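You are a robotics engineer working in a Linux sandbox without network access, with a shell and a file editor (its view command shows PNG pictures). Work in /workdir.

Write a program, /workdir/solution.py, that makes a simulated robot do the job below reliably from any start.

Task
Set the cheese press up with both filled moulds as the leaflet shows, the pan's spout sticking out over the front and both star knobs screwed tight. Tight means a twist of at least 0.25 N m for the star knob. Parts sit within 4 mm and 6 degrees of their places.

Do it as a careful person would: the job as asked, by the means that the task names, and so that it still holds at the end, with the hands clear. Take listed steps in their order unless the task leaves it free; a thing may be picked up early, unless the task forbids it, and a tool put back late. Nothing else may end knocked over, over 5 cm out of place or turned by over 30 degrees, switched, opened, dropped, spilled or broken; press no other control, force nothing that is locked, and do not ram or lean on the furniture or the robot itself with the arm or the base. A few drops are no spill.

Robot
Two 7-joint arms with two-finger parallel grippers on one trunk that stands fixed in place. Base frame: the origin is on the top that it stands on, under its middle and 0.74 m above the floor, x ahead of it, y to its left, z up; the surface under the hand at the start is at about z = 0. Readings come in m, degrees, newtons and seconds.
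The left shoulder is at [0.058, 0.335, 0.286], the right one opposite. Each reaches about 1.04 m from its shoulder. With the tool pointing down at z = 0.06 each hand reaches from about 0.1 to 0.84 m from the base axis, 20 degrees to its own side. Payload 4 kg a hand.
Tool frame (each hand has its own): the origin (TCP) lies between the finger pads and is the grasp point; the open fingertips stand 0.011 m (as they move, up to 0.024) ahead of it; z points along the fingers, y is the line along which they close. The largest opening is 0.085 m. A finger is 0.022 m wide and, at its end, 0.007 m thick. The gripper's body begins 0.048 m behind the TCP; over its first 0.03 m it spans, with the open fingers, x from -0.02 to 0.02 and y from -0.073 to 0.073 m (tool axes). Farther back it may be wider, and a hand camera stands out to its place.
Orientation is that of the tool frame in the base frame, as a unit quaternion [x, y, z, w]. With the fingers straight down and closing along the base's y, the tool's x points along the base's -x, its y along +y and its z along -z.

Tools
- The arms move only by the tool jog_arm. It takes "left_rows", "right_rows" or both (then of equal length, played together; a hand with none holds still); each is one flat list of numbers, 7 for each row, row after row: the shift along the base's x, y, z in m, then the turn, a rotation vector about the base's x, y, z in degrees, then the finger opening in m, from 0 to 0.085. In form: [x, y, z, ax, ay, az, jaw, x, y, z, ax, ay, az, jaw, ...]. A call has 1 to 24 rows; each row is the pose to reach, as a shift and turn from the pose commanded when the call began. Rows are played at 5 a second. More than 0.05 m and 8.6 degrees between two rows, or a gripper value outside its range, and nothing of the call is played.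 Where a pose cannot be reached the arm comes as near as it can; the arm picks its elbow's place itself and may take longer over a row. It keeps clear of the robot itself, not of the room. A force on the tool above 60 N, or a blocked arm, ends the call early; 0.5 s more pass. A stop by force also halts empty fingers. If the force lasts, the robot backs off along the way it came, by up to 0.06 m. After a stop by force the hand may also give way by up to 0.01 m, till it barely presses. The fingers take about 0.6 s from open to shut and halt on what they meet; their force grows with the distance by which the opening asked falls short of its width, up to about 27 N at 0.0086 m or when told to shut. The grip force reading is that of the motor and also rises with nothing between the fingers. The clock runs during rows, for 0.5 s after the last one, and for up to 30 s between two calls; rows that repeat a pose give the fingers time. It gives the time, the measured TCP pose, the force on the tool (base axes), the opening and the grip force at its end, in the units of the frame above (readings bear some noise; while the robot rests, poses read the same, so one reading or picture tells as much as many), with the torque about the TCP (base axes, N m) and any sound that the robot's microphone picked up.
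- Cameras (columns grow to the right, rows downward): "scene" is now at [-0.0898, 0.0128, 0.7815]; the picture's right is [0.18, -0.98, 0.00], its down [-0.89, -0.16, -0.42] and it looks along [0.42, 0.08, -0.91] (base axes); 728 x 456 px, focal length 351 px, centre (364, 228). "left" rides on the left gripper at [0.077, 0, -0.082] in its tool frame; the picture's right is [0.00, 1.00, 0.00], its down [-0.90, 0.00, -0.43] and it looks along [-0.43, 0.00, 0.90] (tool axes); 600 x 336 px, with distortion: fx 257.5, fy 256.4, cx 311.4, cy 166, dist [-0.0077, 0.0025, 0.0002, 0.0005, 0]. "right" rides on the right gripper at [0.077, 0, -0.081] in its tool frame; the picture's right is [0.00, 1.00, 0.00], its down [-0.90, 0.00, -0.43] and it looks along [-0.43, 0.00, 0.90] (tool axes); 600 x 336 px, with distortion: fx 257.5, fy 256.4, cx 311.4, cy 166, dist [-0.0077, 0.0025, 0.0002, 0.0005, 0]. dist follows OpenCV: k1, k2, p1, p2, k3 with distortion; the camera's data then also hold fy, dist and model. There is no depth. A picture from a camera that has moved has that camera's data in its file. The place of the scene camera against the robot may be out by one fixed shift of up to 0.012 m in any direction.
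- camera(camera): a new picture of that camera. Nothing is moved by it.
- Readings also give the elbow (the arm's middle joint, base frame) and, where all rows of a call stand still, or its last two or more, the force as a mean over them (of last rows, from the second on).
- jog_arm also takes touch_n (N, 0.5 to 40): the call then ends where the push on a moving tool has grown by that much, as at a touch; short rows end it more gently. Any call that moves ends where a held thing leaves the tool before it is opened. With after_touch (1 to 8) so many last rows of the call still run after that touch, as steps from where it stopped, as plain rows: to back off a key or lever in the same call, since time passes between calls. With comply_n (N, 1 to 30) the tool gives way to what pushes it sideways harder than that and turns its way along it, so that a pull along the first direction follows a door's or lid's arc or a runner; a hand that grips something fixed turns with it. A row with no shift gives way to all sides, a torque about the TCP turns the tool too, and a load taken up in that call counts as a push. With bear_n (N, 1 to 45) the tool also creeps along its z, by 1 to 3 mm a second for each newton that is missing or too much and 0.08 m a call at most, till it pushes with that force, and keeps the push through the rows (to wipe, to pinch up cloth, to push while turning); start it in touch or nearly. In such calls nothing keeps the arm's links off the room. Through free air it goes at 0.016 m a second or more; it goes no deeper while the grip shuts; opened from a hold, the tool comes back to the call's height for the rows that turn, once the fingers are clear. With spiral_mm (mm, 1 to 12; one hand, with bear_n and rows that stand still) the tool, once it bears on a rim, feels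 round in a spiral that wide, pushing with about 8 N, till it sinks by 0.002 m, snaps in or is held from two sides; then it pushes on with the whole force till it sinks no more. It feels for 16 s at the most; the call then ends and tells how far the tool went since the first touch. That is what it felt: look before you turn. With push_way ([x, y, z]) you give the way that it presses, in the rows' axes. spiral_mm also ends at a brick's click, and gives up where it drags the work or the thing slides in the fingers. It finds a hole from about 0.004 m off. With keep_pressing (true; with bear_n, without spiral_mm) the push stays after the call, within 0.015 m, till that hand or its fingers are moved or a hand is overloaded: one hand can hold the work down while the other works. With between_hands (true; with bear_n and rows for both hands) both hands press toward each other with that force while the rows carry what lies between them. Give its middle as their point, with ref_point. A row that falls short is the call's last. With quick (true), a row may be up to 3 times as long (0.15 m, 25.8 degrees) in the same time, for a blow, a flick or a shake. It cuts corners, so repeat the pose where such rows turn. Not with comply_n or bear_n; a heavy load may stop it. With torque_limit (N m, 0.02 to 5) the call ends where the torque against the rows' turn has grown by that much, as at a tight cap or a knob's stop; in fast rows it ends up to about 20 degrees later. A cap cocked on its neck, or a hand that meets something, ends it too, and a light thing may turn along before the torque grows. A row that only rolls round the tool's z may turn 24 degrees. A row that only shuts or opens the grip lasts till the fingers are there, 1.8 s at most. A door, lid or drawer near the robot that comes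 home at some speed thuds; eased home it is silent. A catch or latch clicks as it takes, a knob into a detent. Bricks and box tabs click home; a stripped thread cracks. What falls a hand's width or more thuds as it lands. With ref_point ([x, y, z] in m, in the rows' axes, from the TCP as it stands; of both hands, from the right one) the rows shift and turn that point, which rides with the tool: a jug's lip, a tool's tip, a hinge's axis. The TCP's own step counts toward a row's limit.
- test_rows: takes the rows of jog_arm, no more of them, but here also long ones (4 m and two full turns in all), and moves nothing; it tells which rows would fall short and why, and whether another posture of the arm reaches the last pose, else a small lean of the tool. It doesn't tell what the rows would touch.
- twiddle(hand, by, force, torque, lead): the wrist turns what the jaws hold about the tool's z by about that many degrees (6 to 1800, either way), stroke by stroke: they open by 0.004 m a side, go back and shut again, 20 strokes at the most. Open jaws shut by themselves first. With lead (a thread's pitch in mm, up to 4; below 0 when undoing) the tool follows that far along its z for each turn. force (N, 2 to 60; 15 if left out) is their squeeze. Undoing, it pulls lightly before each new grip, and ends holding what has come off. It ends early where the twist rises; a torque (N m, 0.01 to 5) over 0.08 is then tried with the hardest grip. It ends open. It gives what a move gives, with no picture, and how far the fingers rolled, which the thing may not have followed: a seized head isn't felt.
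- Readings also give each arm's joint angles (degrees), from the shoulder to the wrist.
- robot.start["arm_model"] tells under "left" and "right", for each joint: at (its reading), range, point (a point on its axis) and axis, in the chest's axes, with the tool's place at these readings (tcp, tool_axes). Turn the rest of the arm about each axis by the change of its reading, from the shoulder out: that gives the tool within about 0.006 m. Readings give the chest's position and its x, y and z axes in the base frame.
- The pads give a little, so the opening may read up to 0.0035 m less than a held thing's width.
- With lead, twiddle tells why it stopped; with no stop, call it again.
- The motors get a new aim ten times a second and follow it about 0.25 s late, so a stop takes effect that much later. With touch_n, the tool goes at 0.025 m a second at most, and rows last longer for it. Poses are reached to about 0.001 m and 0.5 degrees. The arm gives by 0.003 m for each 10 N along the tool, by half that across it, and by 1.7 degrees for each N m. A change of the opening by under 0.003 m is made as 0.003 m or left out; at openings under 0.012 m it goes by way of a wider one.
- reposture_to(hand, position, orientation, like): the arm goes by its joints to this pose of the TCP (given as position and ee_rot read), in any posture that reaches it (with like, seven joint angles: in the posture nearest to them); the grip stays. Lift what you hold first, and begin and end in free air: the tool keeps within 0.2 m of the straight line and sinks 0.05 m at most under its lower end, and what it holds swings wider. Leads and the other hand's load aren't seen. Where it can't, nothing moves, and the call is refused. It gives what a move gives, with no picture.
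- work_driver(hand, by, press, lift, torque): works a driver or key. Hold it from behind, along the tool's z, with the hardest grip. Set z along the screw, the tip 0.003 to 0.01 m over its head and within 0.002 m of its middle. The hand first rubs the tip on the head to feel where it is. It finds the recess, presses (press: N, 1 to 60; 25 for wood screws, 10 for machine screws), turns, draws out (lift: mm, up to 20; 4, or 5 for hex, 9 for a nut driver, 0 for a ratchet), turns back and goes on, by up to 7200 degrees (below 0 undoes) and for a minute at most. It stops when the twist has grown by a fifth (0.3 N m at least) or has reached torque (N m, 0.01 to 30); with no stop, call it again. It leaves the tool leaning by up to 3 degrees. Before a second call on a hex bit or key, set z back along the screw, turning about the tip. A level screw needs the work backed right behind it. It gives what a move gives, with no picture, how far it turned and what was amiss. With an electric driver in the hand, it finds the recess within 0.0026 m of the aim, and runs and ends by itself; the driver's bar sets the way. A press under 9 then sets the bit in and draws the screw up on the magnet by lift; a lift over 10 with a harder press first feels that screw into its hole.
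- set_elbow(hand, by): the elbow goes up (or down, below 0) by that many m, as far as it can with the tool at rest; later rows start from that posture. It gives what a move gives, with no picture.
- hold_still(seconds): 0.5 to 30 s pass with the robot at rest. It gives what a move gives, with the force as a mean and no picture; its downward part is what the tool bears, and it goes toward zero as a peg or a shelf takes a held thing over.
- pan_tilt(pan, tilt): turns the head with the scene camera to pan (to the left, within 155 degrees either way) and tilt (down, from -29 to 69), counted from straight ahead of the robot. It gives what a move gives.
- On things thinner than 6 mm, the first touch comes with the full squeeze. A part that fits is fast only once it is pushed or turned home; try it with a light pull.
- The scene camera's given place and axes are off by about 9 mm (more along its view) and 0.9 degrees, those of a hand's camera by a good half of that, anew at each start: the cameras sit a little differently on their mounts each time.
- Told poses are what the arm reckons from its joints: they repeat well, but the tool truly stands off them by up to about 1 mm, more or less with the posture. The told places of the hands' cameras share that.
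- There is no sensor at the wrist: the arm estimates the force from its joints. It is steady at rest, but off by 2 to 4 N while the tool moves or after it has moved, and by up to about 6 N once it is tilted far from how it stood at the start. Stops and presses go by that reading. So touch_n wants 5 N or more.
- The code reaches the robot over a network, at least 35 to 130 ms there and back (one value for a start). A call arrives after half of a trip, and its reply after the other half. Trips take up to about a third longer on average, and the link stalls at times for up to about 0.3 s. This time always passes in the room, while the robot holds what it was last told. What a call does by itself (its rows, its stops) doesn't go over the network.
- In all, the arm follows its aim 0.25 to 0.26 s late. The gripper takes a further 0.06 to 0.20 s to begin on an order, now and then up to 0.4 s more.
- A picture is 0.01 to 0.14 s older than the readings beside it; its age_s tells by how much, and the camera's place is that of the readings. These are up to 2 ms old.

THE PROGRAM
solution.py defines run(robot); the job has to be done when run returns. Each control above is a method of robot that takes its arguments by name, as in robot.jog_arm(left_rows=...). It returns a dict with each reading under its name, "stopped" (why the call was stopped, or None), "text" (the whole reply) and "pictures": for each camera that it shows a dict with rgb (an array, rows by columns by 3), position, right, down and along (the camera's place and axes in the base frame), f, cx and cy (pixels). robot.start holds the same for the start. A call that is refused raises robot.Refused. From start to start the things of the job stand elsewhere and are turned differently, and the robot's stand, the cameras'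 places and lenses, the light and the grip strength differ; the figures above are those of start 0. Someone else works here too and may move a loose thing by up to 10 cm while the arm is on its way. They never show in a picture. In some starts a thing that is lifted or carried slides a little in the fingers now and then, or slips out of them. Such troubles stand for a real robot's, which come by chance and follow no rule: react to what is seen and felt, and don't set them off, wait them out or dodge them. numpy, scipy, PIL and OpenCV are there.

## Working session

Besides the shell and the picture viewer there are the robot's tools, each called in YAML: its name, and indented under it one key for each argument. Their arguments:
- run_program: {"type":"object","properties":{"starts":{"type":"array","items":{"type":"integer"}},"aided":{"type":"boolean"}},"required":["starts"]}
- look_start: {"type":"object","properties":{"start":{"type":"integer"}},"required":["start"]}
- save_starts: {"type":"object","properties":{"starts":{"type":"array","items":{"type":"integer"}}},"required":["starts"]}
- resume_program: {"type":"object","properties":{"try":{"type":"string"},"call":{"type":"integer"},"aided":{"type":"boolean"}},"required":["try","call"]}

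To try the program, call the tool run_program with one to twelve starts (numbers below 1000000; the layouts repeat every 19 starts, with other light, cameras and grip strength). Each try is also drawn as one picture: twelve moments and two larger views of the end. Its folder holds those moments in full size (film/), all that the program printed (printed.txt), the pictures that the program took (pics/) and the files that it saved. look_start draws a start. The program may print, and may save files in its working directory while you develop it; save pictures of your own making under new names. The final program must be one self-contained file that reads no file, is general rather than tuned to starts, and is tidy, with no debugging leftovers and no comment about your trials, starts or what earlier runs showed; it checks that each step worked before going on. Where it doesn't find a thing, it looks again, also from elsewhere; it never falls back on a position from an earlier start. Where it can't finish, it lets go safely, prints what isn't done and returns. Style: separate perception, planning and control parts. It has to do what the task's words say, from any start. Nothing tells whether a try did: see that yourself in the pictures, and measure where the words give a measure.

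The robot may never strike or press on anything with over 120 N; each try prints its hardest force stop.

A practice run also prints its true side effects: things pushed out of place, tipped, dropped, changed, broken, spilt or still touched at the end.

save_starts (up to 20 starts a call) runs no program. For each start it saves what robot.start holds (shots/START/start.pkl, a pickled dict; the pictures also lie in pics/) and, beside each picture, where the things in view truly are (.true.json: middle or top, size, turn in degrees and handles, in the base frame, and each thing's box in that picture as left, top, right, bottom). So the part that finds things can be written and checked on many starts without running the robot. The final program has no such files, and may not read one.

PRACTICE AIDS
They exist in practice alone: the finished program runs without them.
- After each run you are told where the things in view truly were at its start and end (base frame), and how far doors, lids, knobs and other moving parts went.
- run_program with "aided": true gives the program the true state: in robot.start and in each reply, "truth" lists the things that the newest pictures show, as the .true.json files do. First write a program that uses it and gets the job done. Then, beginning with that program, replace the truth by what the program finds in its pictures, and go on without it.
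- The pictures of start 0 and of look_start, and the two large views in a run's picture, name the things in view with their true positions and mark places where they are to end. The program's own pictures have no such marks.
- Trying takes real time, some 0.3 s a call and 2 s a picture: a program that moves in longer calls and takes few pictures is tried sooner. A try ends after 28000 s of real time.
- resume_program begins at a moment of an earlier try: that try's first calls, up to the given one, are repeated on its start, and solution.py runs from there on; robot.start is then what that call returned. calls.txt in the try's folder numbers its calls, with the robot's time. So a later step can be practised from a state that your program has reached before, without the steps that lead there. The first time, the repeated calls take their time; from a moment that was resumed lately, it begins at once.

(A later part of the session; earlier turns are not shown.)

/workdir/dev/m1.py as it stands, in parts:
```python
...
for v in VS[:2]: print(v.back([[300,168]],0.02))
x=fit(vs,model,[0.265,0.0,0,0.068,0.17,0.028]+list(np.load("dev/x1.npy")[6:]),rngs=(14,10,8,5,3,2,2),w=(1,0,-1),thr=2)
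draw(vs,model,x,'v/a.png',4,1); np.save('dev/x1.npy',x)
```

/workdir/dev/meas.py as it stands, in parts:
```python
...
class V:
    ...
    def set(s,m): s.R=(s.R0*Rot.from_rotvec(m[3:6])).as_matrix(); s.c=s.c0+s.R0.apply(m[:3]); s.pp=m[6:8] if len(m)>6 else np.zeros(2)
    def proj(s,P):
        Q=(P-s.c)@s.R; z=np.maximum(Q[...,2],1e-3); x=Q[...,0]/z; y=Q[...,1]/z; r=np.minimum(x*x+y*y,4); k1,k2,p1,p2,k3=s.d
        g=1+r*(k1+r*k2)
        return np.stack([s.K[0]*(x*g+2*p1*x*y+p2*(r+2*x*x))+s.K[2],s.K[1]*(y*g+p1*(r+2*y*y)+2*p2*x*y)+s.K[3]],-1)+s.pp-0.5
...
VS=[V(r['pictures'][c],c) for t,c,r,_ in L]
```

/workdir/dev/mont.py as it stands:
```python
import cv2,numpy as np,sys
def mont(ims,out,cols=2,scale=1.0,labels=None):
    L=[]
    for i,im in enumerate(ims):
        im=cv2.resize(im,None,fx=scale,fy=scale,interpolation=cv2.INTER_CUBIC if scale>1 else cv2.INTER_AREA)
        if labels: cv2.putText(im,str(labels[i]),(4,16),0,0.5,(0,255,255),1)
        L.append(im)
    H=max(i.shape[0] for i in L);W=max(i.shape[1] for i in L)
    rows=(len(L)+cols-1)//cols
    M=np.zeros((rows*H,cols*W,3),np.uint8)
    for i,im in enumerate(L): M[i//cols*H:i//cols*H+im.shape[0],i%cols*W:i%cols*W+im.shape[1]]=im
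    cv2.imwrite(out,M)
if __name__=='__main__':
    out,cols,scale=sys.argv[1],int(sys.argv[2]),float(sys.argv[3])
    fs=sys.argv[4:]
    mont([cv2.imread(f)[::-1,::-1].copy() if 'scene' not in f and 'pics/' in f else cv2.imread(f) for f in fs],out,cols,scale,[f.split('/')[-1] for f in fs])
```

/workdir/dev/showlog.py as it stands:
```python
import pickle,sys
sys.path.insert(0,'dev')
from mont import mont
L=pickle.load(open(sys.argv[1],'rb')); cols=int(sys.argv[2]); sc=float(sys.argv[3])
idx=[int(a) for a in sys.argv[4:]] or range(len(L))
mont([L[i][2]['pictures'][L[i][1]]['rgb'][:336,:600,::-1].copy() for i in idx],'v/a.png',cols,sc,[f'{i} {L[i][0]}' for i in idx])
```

View /workdir/v/c.png

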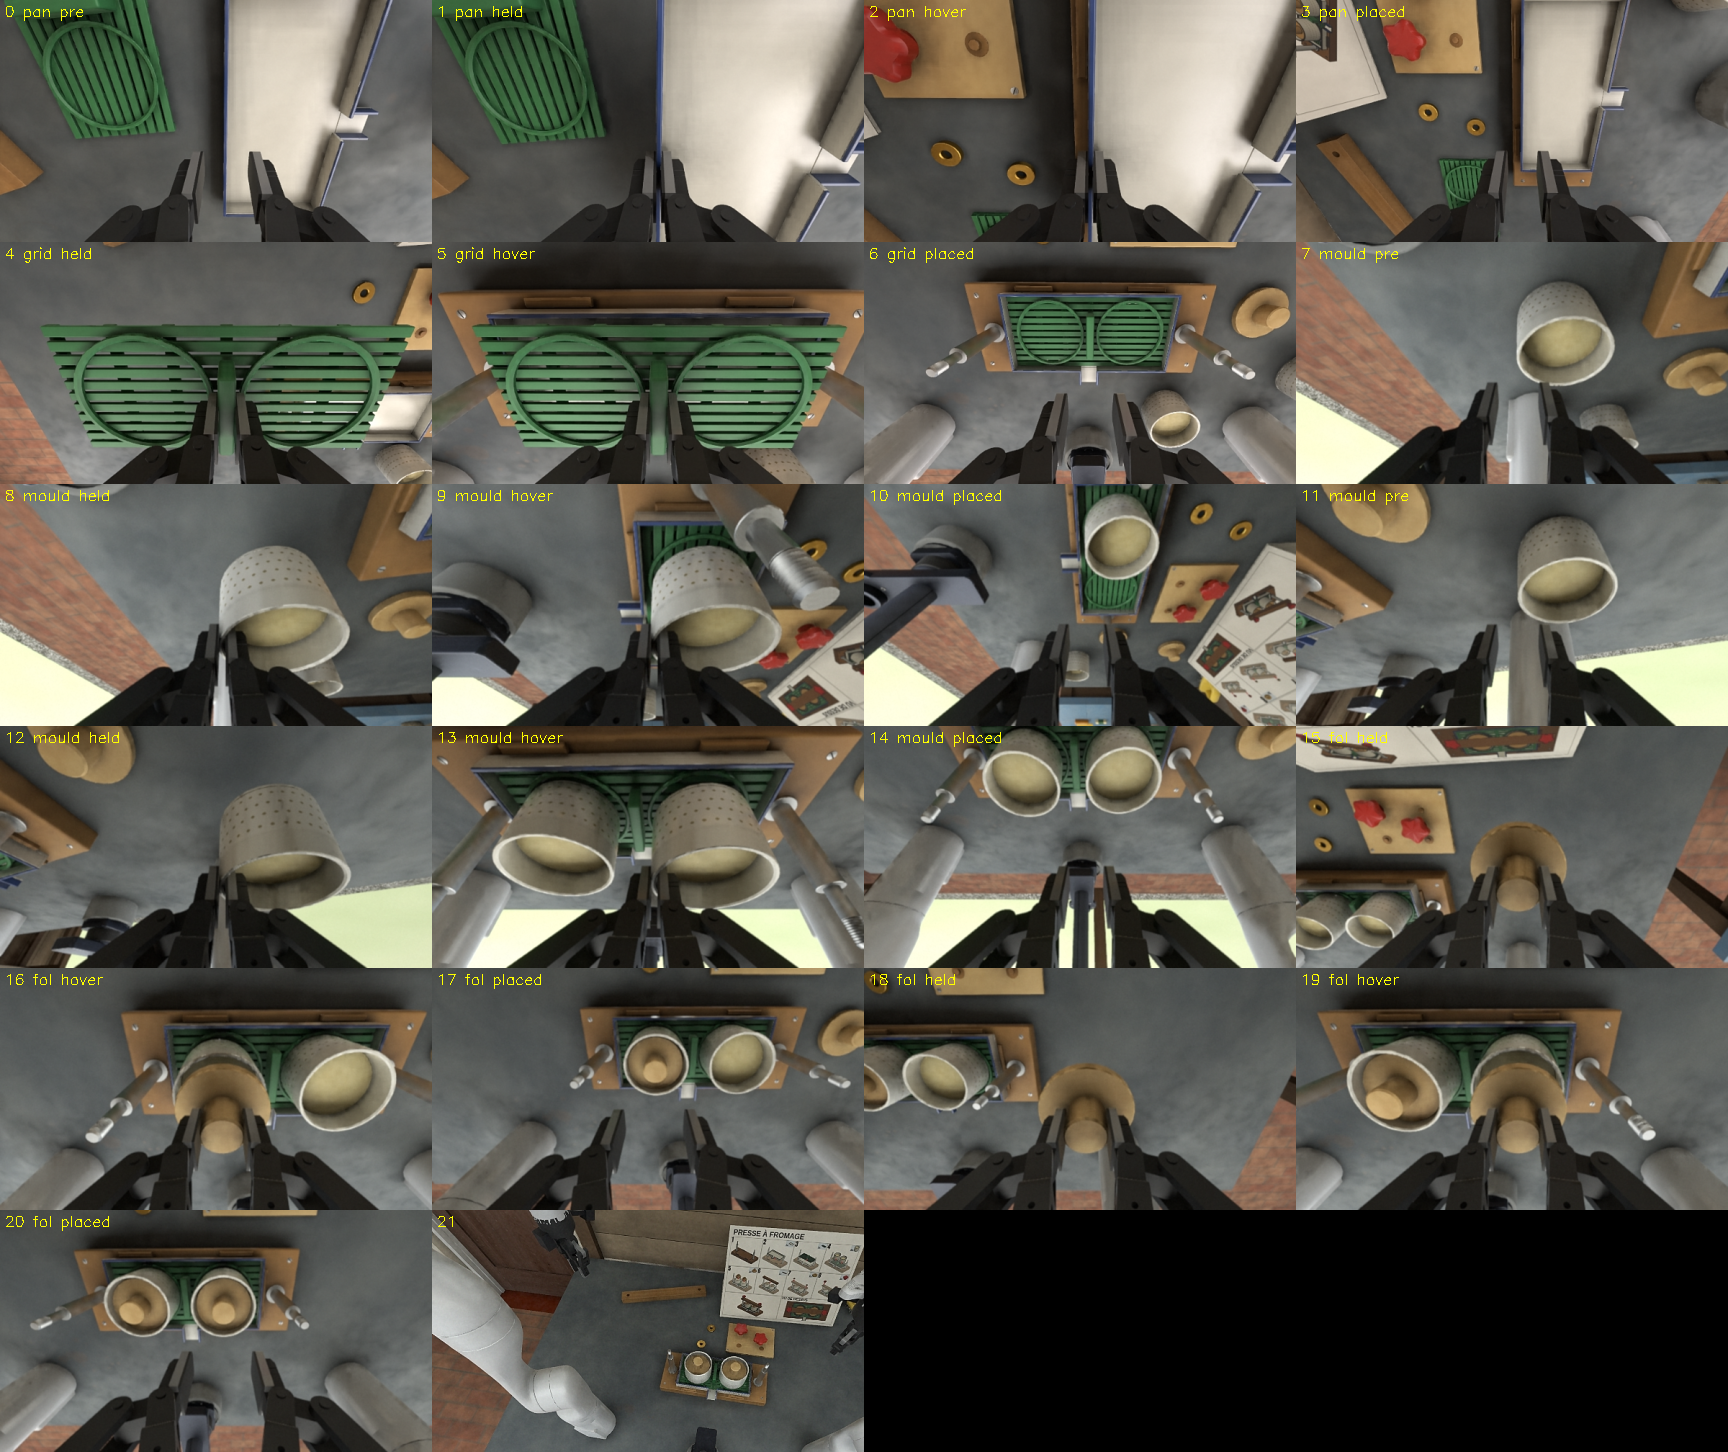

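View /workdir/v/a.png

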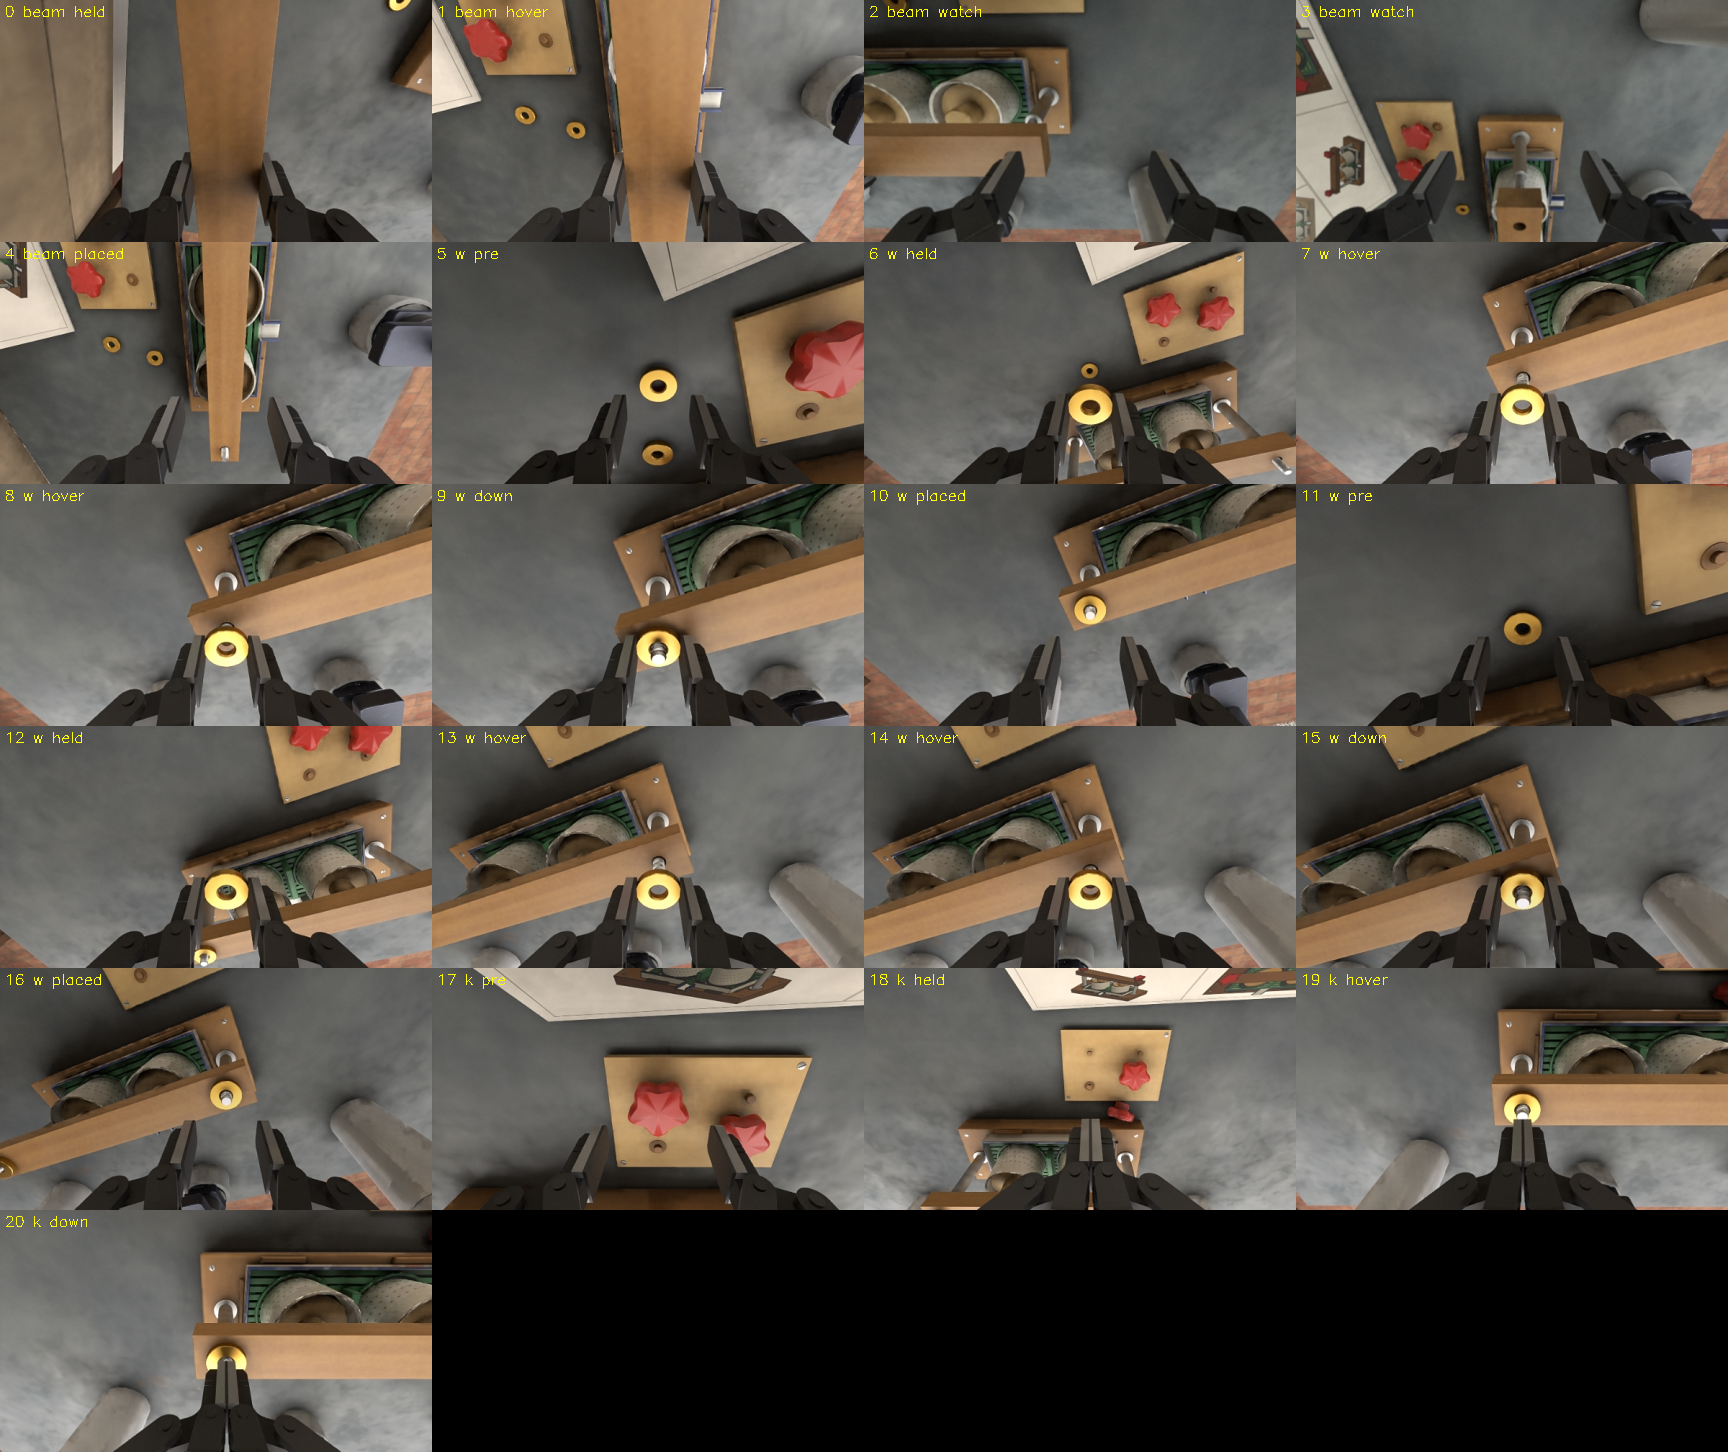

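```bash
cd /workdir; mkdir -p src; cat > dev/c1.py <<'E'
import pickle,json,numpy as np,cv2
np.set_printoptions(suppress=True,linewidth=170,precision=2)
from collections import defaultdict
S=defaultdict(list)
for s in range(19):
    st=pickle.load(open(f'shots/{s}/start.pkl','rb'))
    row=[]
    for c,p in st['pictures'].items():
        im=cv2.GaussianBlur(p['rgb'].astype(np.float32),(0,0),0.7)
        R=np.array([p['right'],p['down'],p['along']]).T; o=np.array(p['position'])
        g=np.stack(np.meshgrid(np.arange(.1,.75,.01),np.arange(-.5,.5,.01),[0]),-1).reshape(-1,3)
        q=(g-o)@R; uv=q[:,:2]/q[:,2:]*p['f']+[p['cx'],p['cy']]
        ok=(q[:,2]>0)&(uv>0).all(1)&(uv[:,0]<im.shape[1]-1)&(uv[:,1]<im.shape[0]-1)
        px=im[uv[ok,1].astype(int),uv[ok,0].astype(int)]
        m=(px.max(1)-px.min(1)<0.25*px.max(1))&(px.mean(1)>35)
        w=np.median(px[m],0)
        row.append(f"{c[0]} {w.round(0)} {np.percentile(px[m].mean(1)/w.mean(),[10,90])} f{p['f']:.0f} k{p.get('dist',[0])[0]:.3f} {im.shape[1]}")
        for t in json.load(open(f'shots/{s}/pics/000_{c}.true.json'))['things']:
            if c!='scene' or 'box' not in t: continue
            l,tp,r,b=t['box']; cx,cy=(l+r)/2,(tp+b)/2
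            k=0.3 if 'washer' in t['name'] else 0.1
            patch=im[int(cy-(b-tp)*k):int(cy+(b-tp)*k)+1,int(cx-(r-l)*k):int(cx+(r-l)*k)+1].reshape(-1,3)
            if len(patch):
                col=(np.median(patch,0)+3)/(w+3)
                S[t['name']].append([np.log(col[0]/col[1]),np.log(col[1]/col[2]),col.mean()])
    print(s,' | '.join(row))
for k,v in S.items(): print(k,len(v),np.percentile(v,[10,50,90],axis=0).T.round(2).tolist())
E
python dev/c1.py; python - <<'E'
import json,numpy as np
for s in range(19):
    T=json.load(open(f'/workdir/shots/{s}/pics/000_scene.true.json'))['things']
    print(s,[(t['name'][:4],t['centre'],t['size'] if s==0 else '',t['yaw']) for t in T if t['name'] in('leaflet','scrubbing brush')])
E
```

```text
0 s [63. 67. 65.] [0.78 2.45] f351 k0.000 728 | r [86. 90. 88.] [0.75 2.5 ] f258 k-0.008 600 | l [93. 93. 90.] [0.73 2.56] f258 k-0.008 600
1 s [120. 120. 112.] [0.79 2.08] f365 k0.000 728 | r [119. 119. 113.] [0.77 2.08] f258 k-0.008 600 | l [92. 89. 83.] [0.81 2.33] f258 k-0.008 600
2 s [65. 65. 63.] [0.8  2.29] f296 k0.000 728 | r [85. 87. 84.] [0.8  2.27] f258 k-0.008 600 | l [91. 96. 93.] [0.75 2.3 ] f258 k-0.008 600
3 s [97. 92. 83.] [0.64 1.74] f349 k0.000 728 | r [107. 101.  92.] [0.62 1.72] f258 k-0.008 600 | l [102. 100.  95.] [0.63 2.03] f258 k-0.008 600
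4 s [77. 76. 73.] [0.8  2.38] f283 k0.000 728 | r [90. 82. 73.] [0.82 1.28] f258 k-0.008 600 | l [88. 88. 84.] [0.73 2.29] f258 k-0.008 600
5 s [74. 75. 72.] [0.73 2.18] f374 k0.000 728 | r [92. 88. 83.] [0.75 2.27] f258 k-0.008 600 | l [89. 88. 83.] [0.74 2.3 ] f258 k-0.008 600
6 s [69. 70. 67.] [0.79 1.9 ] f341 k0.000 728 | r [92. 97. 95.] [0.7  1.79] f258 k-0.008 600 | l [74. 76. 73.] [0.77 2.28] f258 k-0.008 600
7 s [72. 70. 66.] [0.69 2.08] f312 k0.000 728 | r [90. 88. 84.] [0.72 2.16] f258 k-0.008 600 | l [86. 84. 80.] [0.68 2.3 ] f258 k-0.008 600
8 s [77. 77. 70.] [0.81 2.32] f373 k0.000 728 | r [75. 72. 65.] [0.74 2.38] f258 k-0.008 600 | l [86. 82. 76.] [0.82 2.4 ] f258 k-0.008 600
9 s [83. 83. 79.] [0.74 2.11] f337 k0.000 728 | r [82. 81. 78.] [0.73 2.22] f258 k-0.008 600 | l [100.  98.  94.] [0.66 2.18] f258 k-0.008 600
10 s [91. 89. 86.] [0.75 2.25] f315 k0.000 728 | r [94. 92. 88.] [0.73 2.3 ] f258 k-0.008 600 | l [82. 84. 83.] [0.78 2.42] f258 k-0.008 600
11 s [70. 65. 60.] [0.79 2.31] f304 k0.000 728 | r [86. 82. 75.] [0.8  2.27] f258 k-0.008 600 | l [97. 94. 87.] [0.74 2.41] f258 k-0.008 600
12 s [94. 90. 82.] [0.71 2.09] f330 k0.000 728 | r [104.  96.  87.] [0.72 2.05] f258 k-0.008 600 | l [91. 85. 77.] [0.73 2.49] f258 k-0.008 600
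13 s [81. 82. 82.] [0.77 2.3 ] f325 k0.000 728 | r [88. 89. 86.] [0.77 2.51] f258 k-0.008 600 | l [94. 93. 88.] [0.64 2.42] f258 k-0.008 600
14 s [98. 97. 91.] [0.65 1.74] f372 k0.000 728 | r [105. 101.  95.] [0.67 1.82] f258 k-0.008 600 | l [97. 94. 86.] [0.64 2.09] f258 k-0.008 600
15 s [83. 87. 84.] [0.77 2.2 ] f320 k0.000 728 | r [85. 85. 80.] [0.77 2.28] f258 k-0.008 600 | l [94. 97. 97.] [0.76 2.34] f258 k-0.008 600
16 s [85. 80. 74.] [0.75 1.98] f291 k0.000 728 | r [90. 97. 98.] [0.69 1.8 ] f258 k-0.008 600 | l [84. 87. 87.] [0.76 2.08] f258 k-0.008 600
17 s [75. 75. 71.] [0.81 2.27] f284 k0.000 728 | r [71. 72. 70.] [0.8  2.58] f258 k-0.008 600 | l [79. 78. 73.] [0.78 2.5 ] f258 k-0.008 600
18 s [79. 80. 73.] [0.77 2.28] f355 k0.000 728 | r [85. 86. 79.] [0.78 2.38] f258 k-0.008 600 | l [110. 107.  96.] [0.75 2.25] f258 k-0.008 600
whey pan 19 [[0.02, 0.04, 0.05], [0.01, 0.06, 0.06], [1.89, 2.33, 2.47]]
draining grid 19 [[-0.58, -0.54, -0.5], [0.42, 0.46, 0.48], [0.62, 0.67, 0.76]]
filled cheese mould 38 [[0.07, 0.11, 0.12], [0.28, 0.32, 0.34], [1.69, 1.81, 2.24]]
wooden follower 38 [[0.21, 0.24, 0.26], [0.39, 0.41, 0.43], [1.31, 1.4, 1.65]]
thick washer 37 [[0.22, 0.26, 0.31], [0.52, 0.63, 0.71], [0.76, 1.1, 1.47]]
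press beam 19 [[0.35, 0.36, 0.36], [0.46, 0.49, 0.51], [0.89, 1.01, 1.09]]
star knob 38 [[0.98, 1.14, 1.25], [0.1, 0.17, 0.24], [0.92, 1.01, 1.13]]
leaflet 19 [[0.03, 0.05, 0.06], [0.0, 0.05, 0.06], [1.57, 2.04, 2.3]]
scrubbing brush 2 [[0.19, 0.2, 0.2], [0.91, 0.92, 0.94], [1.58, 1.58, 1.59]]
0 [('leaf', [0.636, -0.192, 0.133], [0.42, 0.193, 0.265], -87.0)]
1 [('leaf', [0.685, -0.183, 0.133], '', -92.0)]
2 [('leaf', [0.678, -0.127, 0.133], '', -93.0)]
3 [('leaf', [0.685, 0.085, 0.133], '', -92.0)]
4 [('leaf', [0.692, -0.22, 0.133], '', -90.0)]
5 [('leaf', [0.695, -0.198, 0.133], '', -89.0)]
6 [('leaf', [0.686, 0.069, 0.133], '', -87.0)]
7 [('leaf', [0.671, -0.084, 0.133], '', -87.0)]
8 [('scru', [0.719, -0.687, 0.042], '', -70.0), ('leaf', [0.683, -0.302, 0.133], '', -86.0)]
9 [('leaf', [0.626, 0.111, 0.133], '', -96.0)]
10 [('leaf', [0.683, -0.287, 0.133], '', -91.0)]
11 [('leaf', [0.69, -0.046, 0.133], '', -92.0)]
12 [('leaf', [0.677, 0.054, 0.133], '', -90.0)]
13 [('leaf', [0.675, -0.222, 0.133], '', -95.0)]
14 [('leaf', [0.671, 0.114, 0.133], '', -93.0)]
15 [('leaf', [0.67, -0.095, 0.133], '', -89.0)]
16 [('leaf', [0.68, 0.113, 0.133], '', -90.0)]
17 [('leaf', [0.696, -0.074, 0.133], '', -90.0), ('scru', [0.719, -0.487, 0.042], '', -70.0)]
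18 [('leaf', [0.675, -0.109, 0.133], '', -88.0)]
```

```bash
cd /workdir; python dev/showlog.py runs/010_start0/e8.pkl 2 1.4
```

```text
(no output)
```

View /workdir/v/a.png

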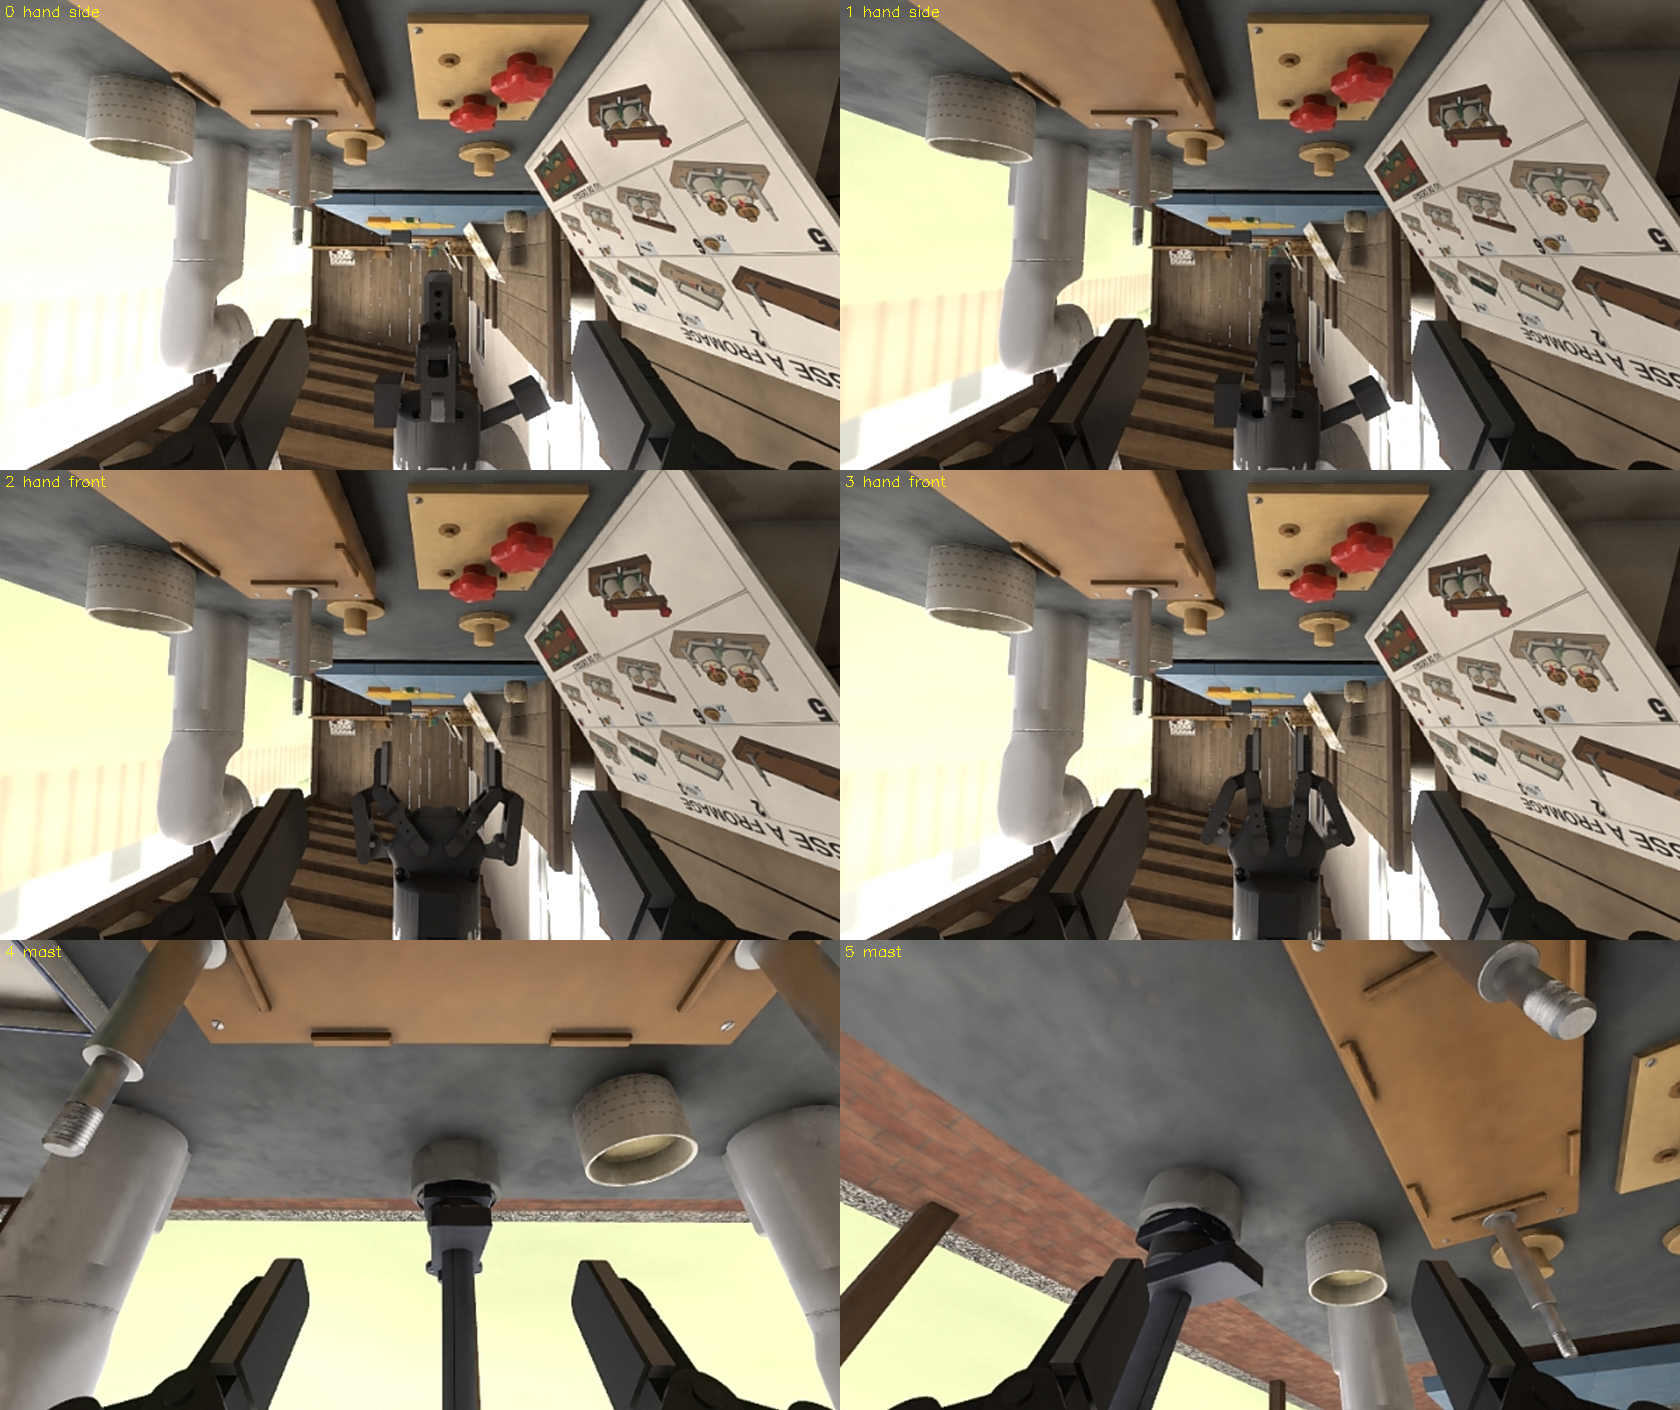

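```bash
cd /workdir; cat > dev/m4.py <<'E'
import sys; sys.path.insert(0,'dev')
from meas import *
x=np.load('dev/x1.npy')
E=pickle.load(open('runs/010_start0/e8.pkl','rb'))
def plane(v,o,a,b,ra,rb,res=0.0005,g=1):
    s=np.arange(*ra,res); t=np.arange(rb[1],rb[0],-res)
    P=np.array(o)+s[None,:,None]*np.array(a)+t[:,None,None]*np.array(b); uv=v.proj(P).astype(np.float32)
    im=cv2.remap(v.rgb[:,:,::-1].copy(),uv[...,0],uv[...,1],cv2.INTER_CUBIC); im=(255*(im/255.)**g).astype(np.uint8)
    for k in range(int(np.ceil(ra[0]*50)),int(ra[1]*50)+1):
        c=int((k/50-ra[0])/res); im[::4,min(c,im.shape[1]-1)]=(0,255,255); cv2.putText(im,str(k*20),(c,10),0,0.35,(0,0,255))
    for k in range(int(np.ceil(rb[0]*50)),int(rb[1]*50)+1):
        r=int((rb[1]-k/50)/res); im[min(r,im.shape[0]-1),::4]=(0,255,255); cv2.putText(im,str(k*20),(0,r),0,0.35,(0,0,255))
    return im
vs=[V(r['pictures'][c],c) for t,c,r,_ in E]
for v in vs: v.set(x[6:12])
ims=[plane(vs[i],(0.4,-0.12,0.19),(1,0,0),(0,0,1),(-0.1,0.12),(-0.04,0.16),g=0.6) for i in (0,2,3)]
ims.append(plane(vs[5],(0,0,0),(1,0,0),(0,0,1),(-0.1,0.12),(-0.02,0.22),g=0.6))
ims.append(plane(vs[4],(0.03,0,0),(0,1,0),(0,0,1),(-0.1,0.12),(-0.02,0.22),g=0.6))
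for v in VS: v.set(x[6:12] if v.cam=='left' else x[12:18] if v.cam=='right' else np.zeros(6))
mont(ims,'v/a.png',3)
print([(i,t,c) for i,(t,c,r,_) in enumerate(L)])
import json
print([t for t in json.load(open('shots/0/pics/000_scene.true.json'))['things'] if 'knob' in t['name']])
E
python dev/m4.py; python dev/showlog.py runs/004_start0/e2.pkl 6 0.45; cp v/a.png v/b.png; python dev/m4.py >/dev/null
```

```text
[(0, 'press', 'left'), (1, 'press', 'left'), (2, 'press', 'left'), (3, 'press', 'left'), (4, 'press', 'left'), (5, 'press', 'left'), (6, 'press', 'left'), (7, 'rod', 'left'), (8, 'rod', 'left'), (9, 'rod', 'left'), (10, 'grid', 'left'), (11, 'grid', 'left'), (12, 'grid', 'left'), (13, 'grid', 'left'), (14, 'beam', 'left'), (15, 'beam', 'left'), (16, 'pan', 'left'), (17, 'pan', 'left'), (18, 'pan', 'left'), (19, 'washer', 'left'), (20, 'knob', 'left'), (21, 'knob', 'left'), (22, 'press', 'right'), (23, 'press', 'right'), (24, 'press', 'right'), (25, 'press', 'right'), (26, 'follower', 'right'), (27, 'follower', 'right'), (28, 'mould', 'right'), (29, 'mould', 'right'), (30, 'mould', 'right'), (31, 'mould', 'right'), (32, '', 'scene'), (33, 'jaw', 'right'), (34, 'jaw', 'right'), (35, 'jaw', 'right'), (36, 'jaw', 'right')]
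[{'name': 'star knob', 'centre': [0.464, -0.07, 0.022], 'size': [0.048, 0.046, 0.028], 'yaw': -90.0, 'tilt': 0, 'foot_top_z': [0.008, 0.036], 'box': [420, 157, 439, 174]}, {'name': 'star knob', 'centre': [0.434, -0.14, 0.022], 'size': [0.048, 0.046, 0.028], 'yaw': -85.0, 'tilt': 0, 'foot_top_z': [0.008, 0.036], 'box': [446, 171, 466, 188]}]
```

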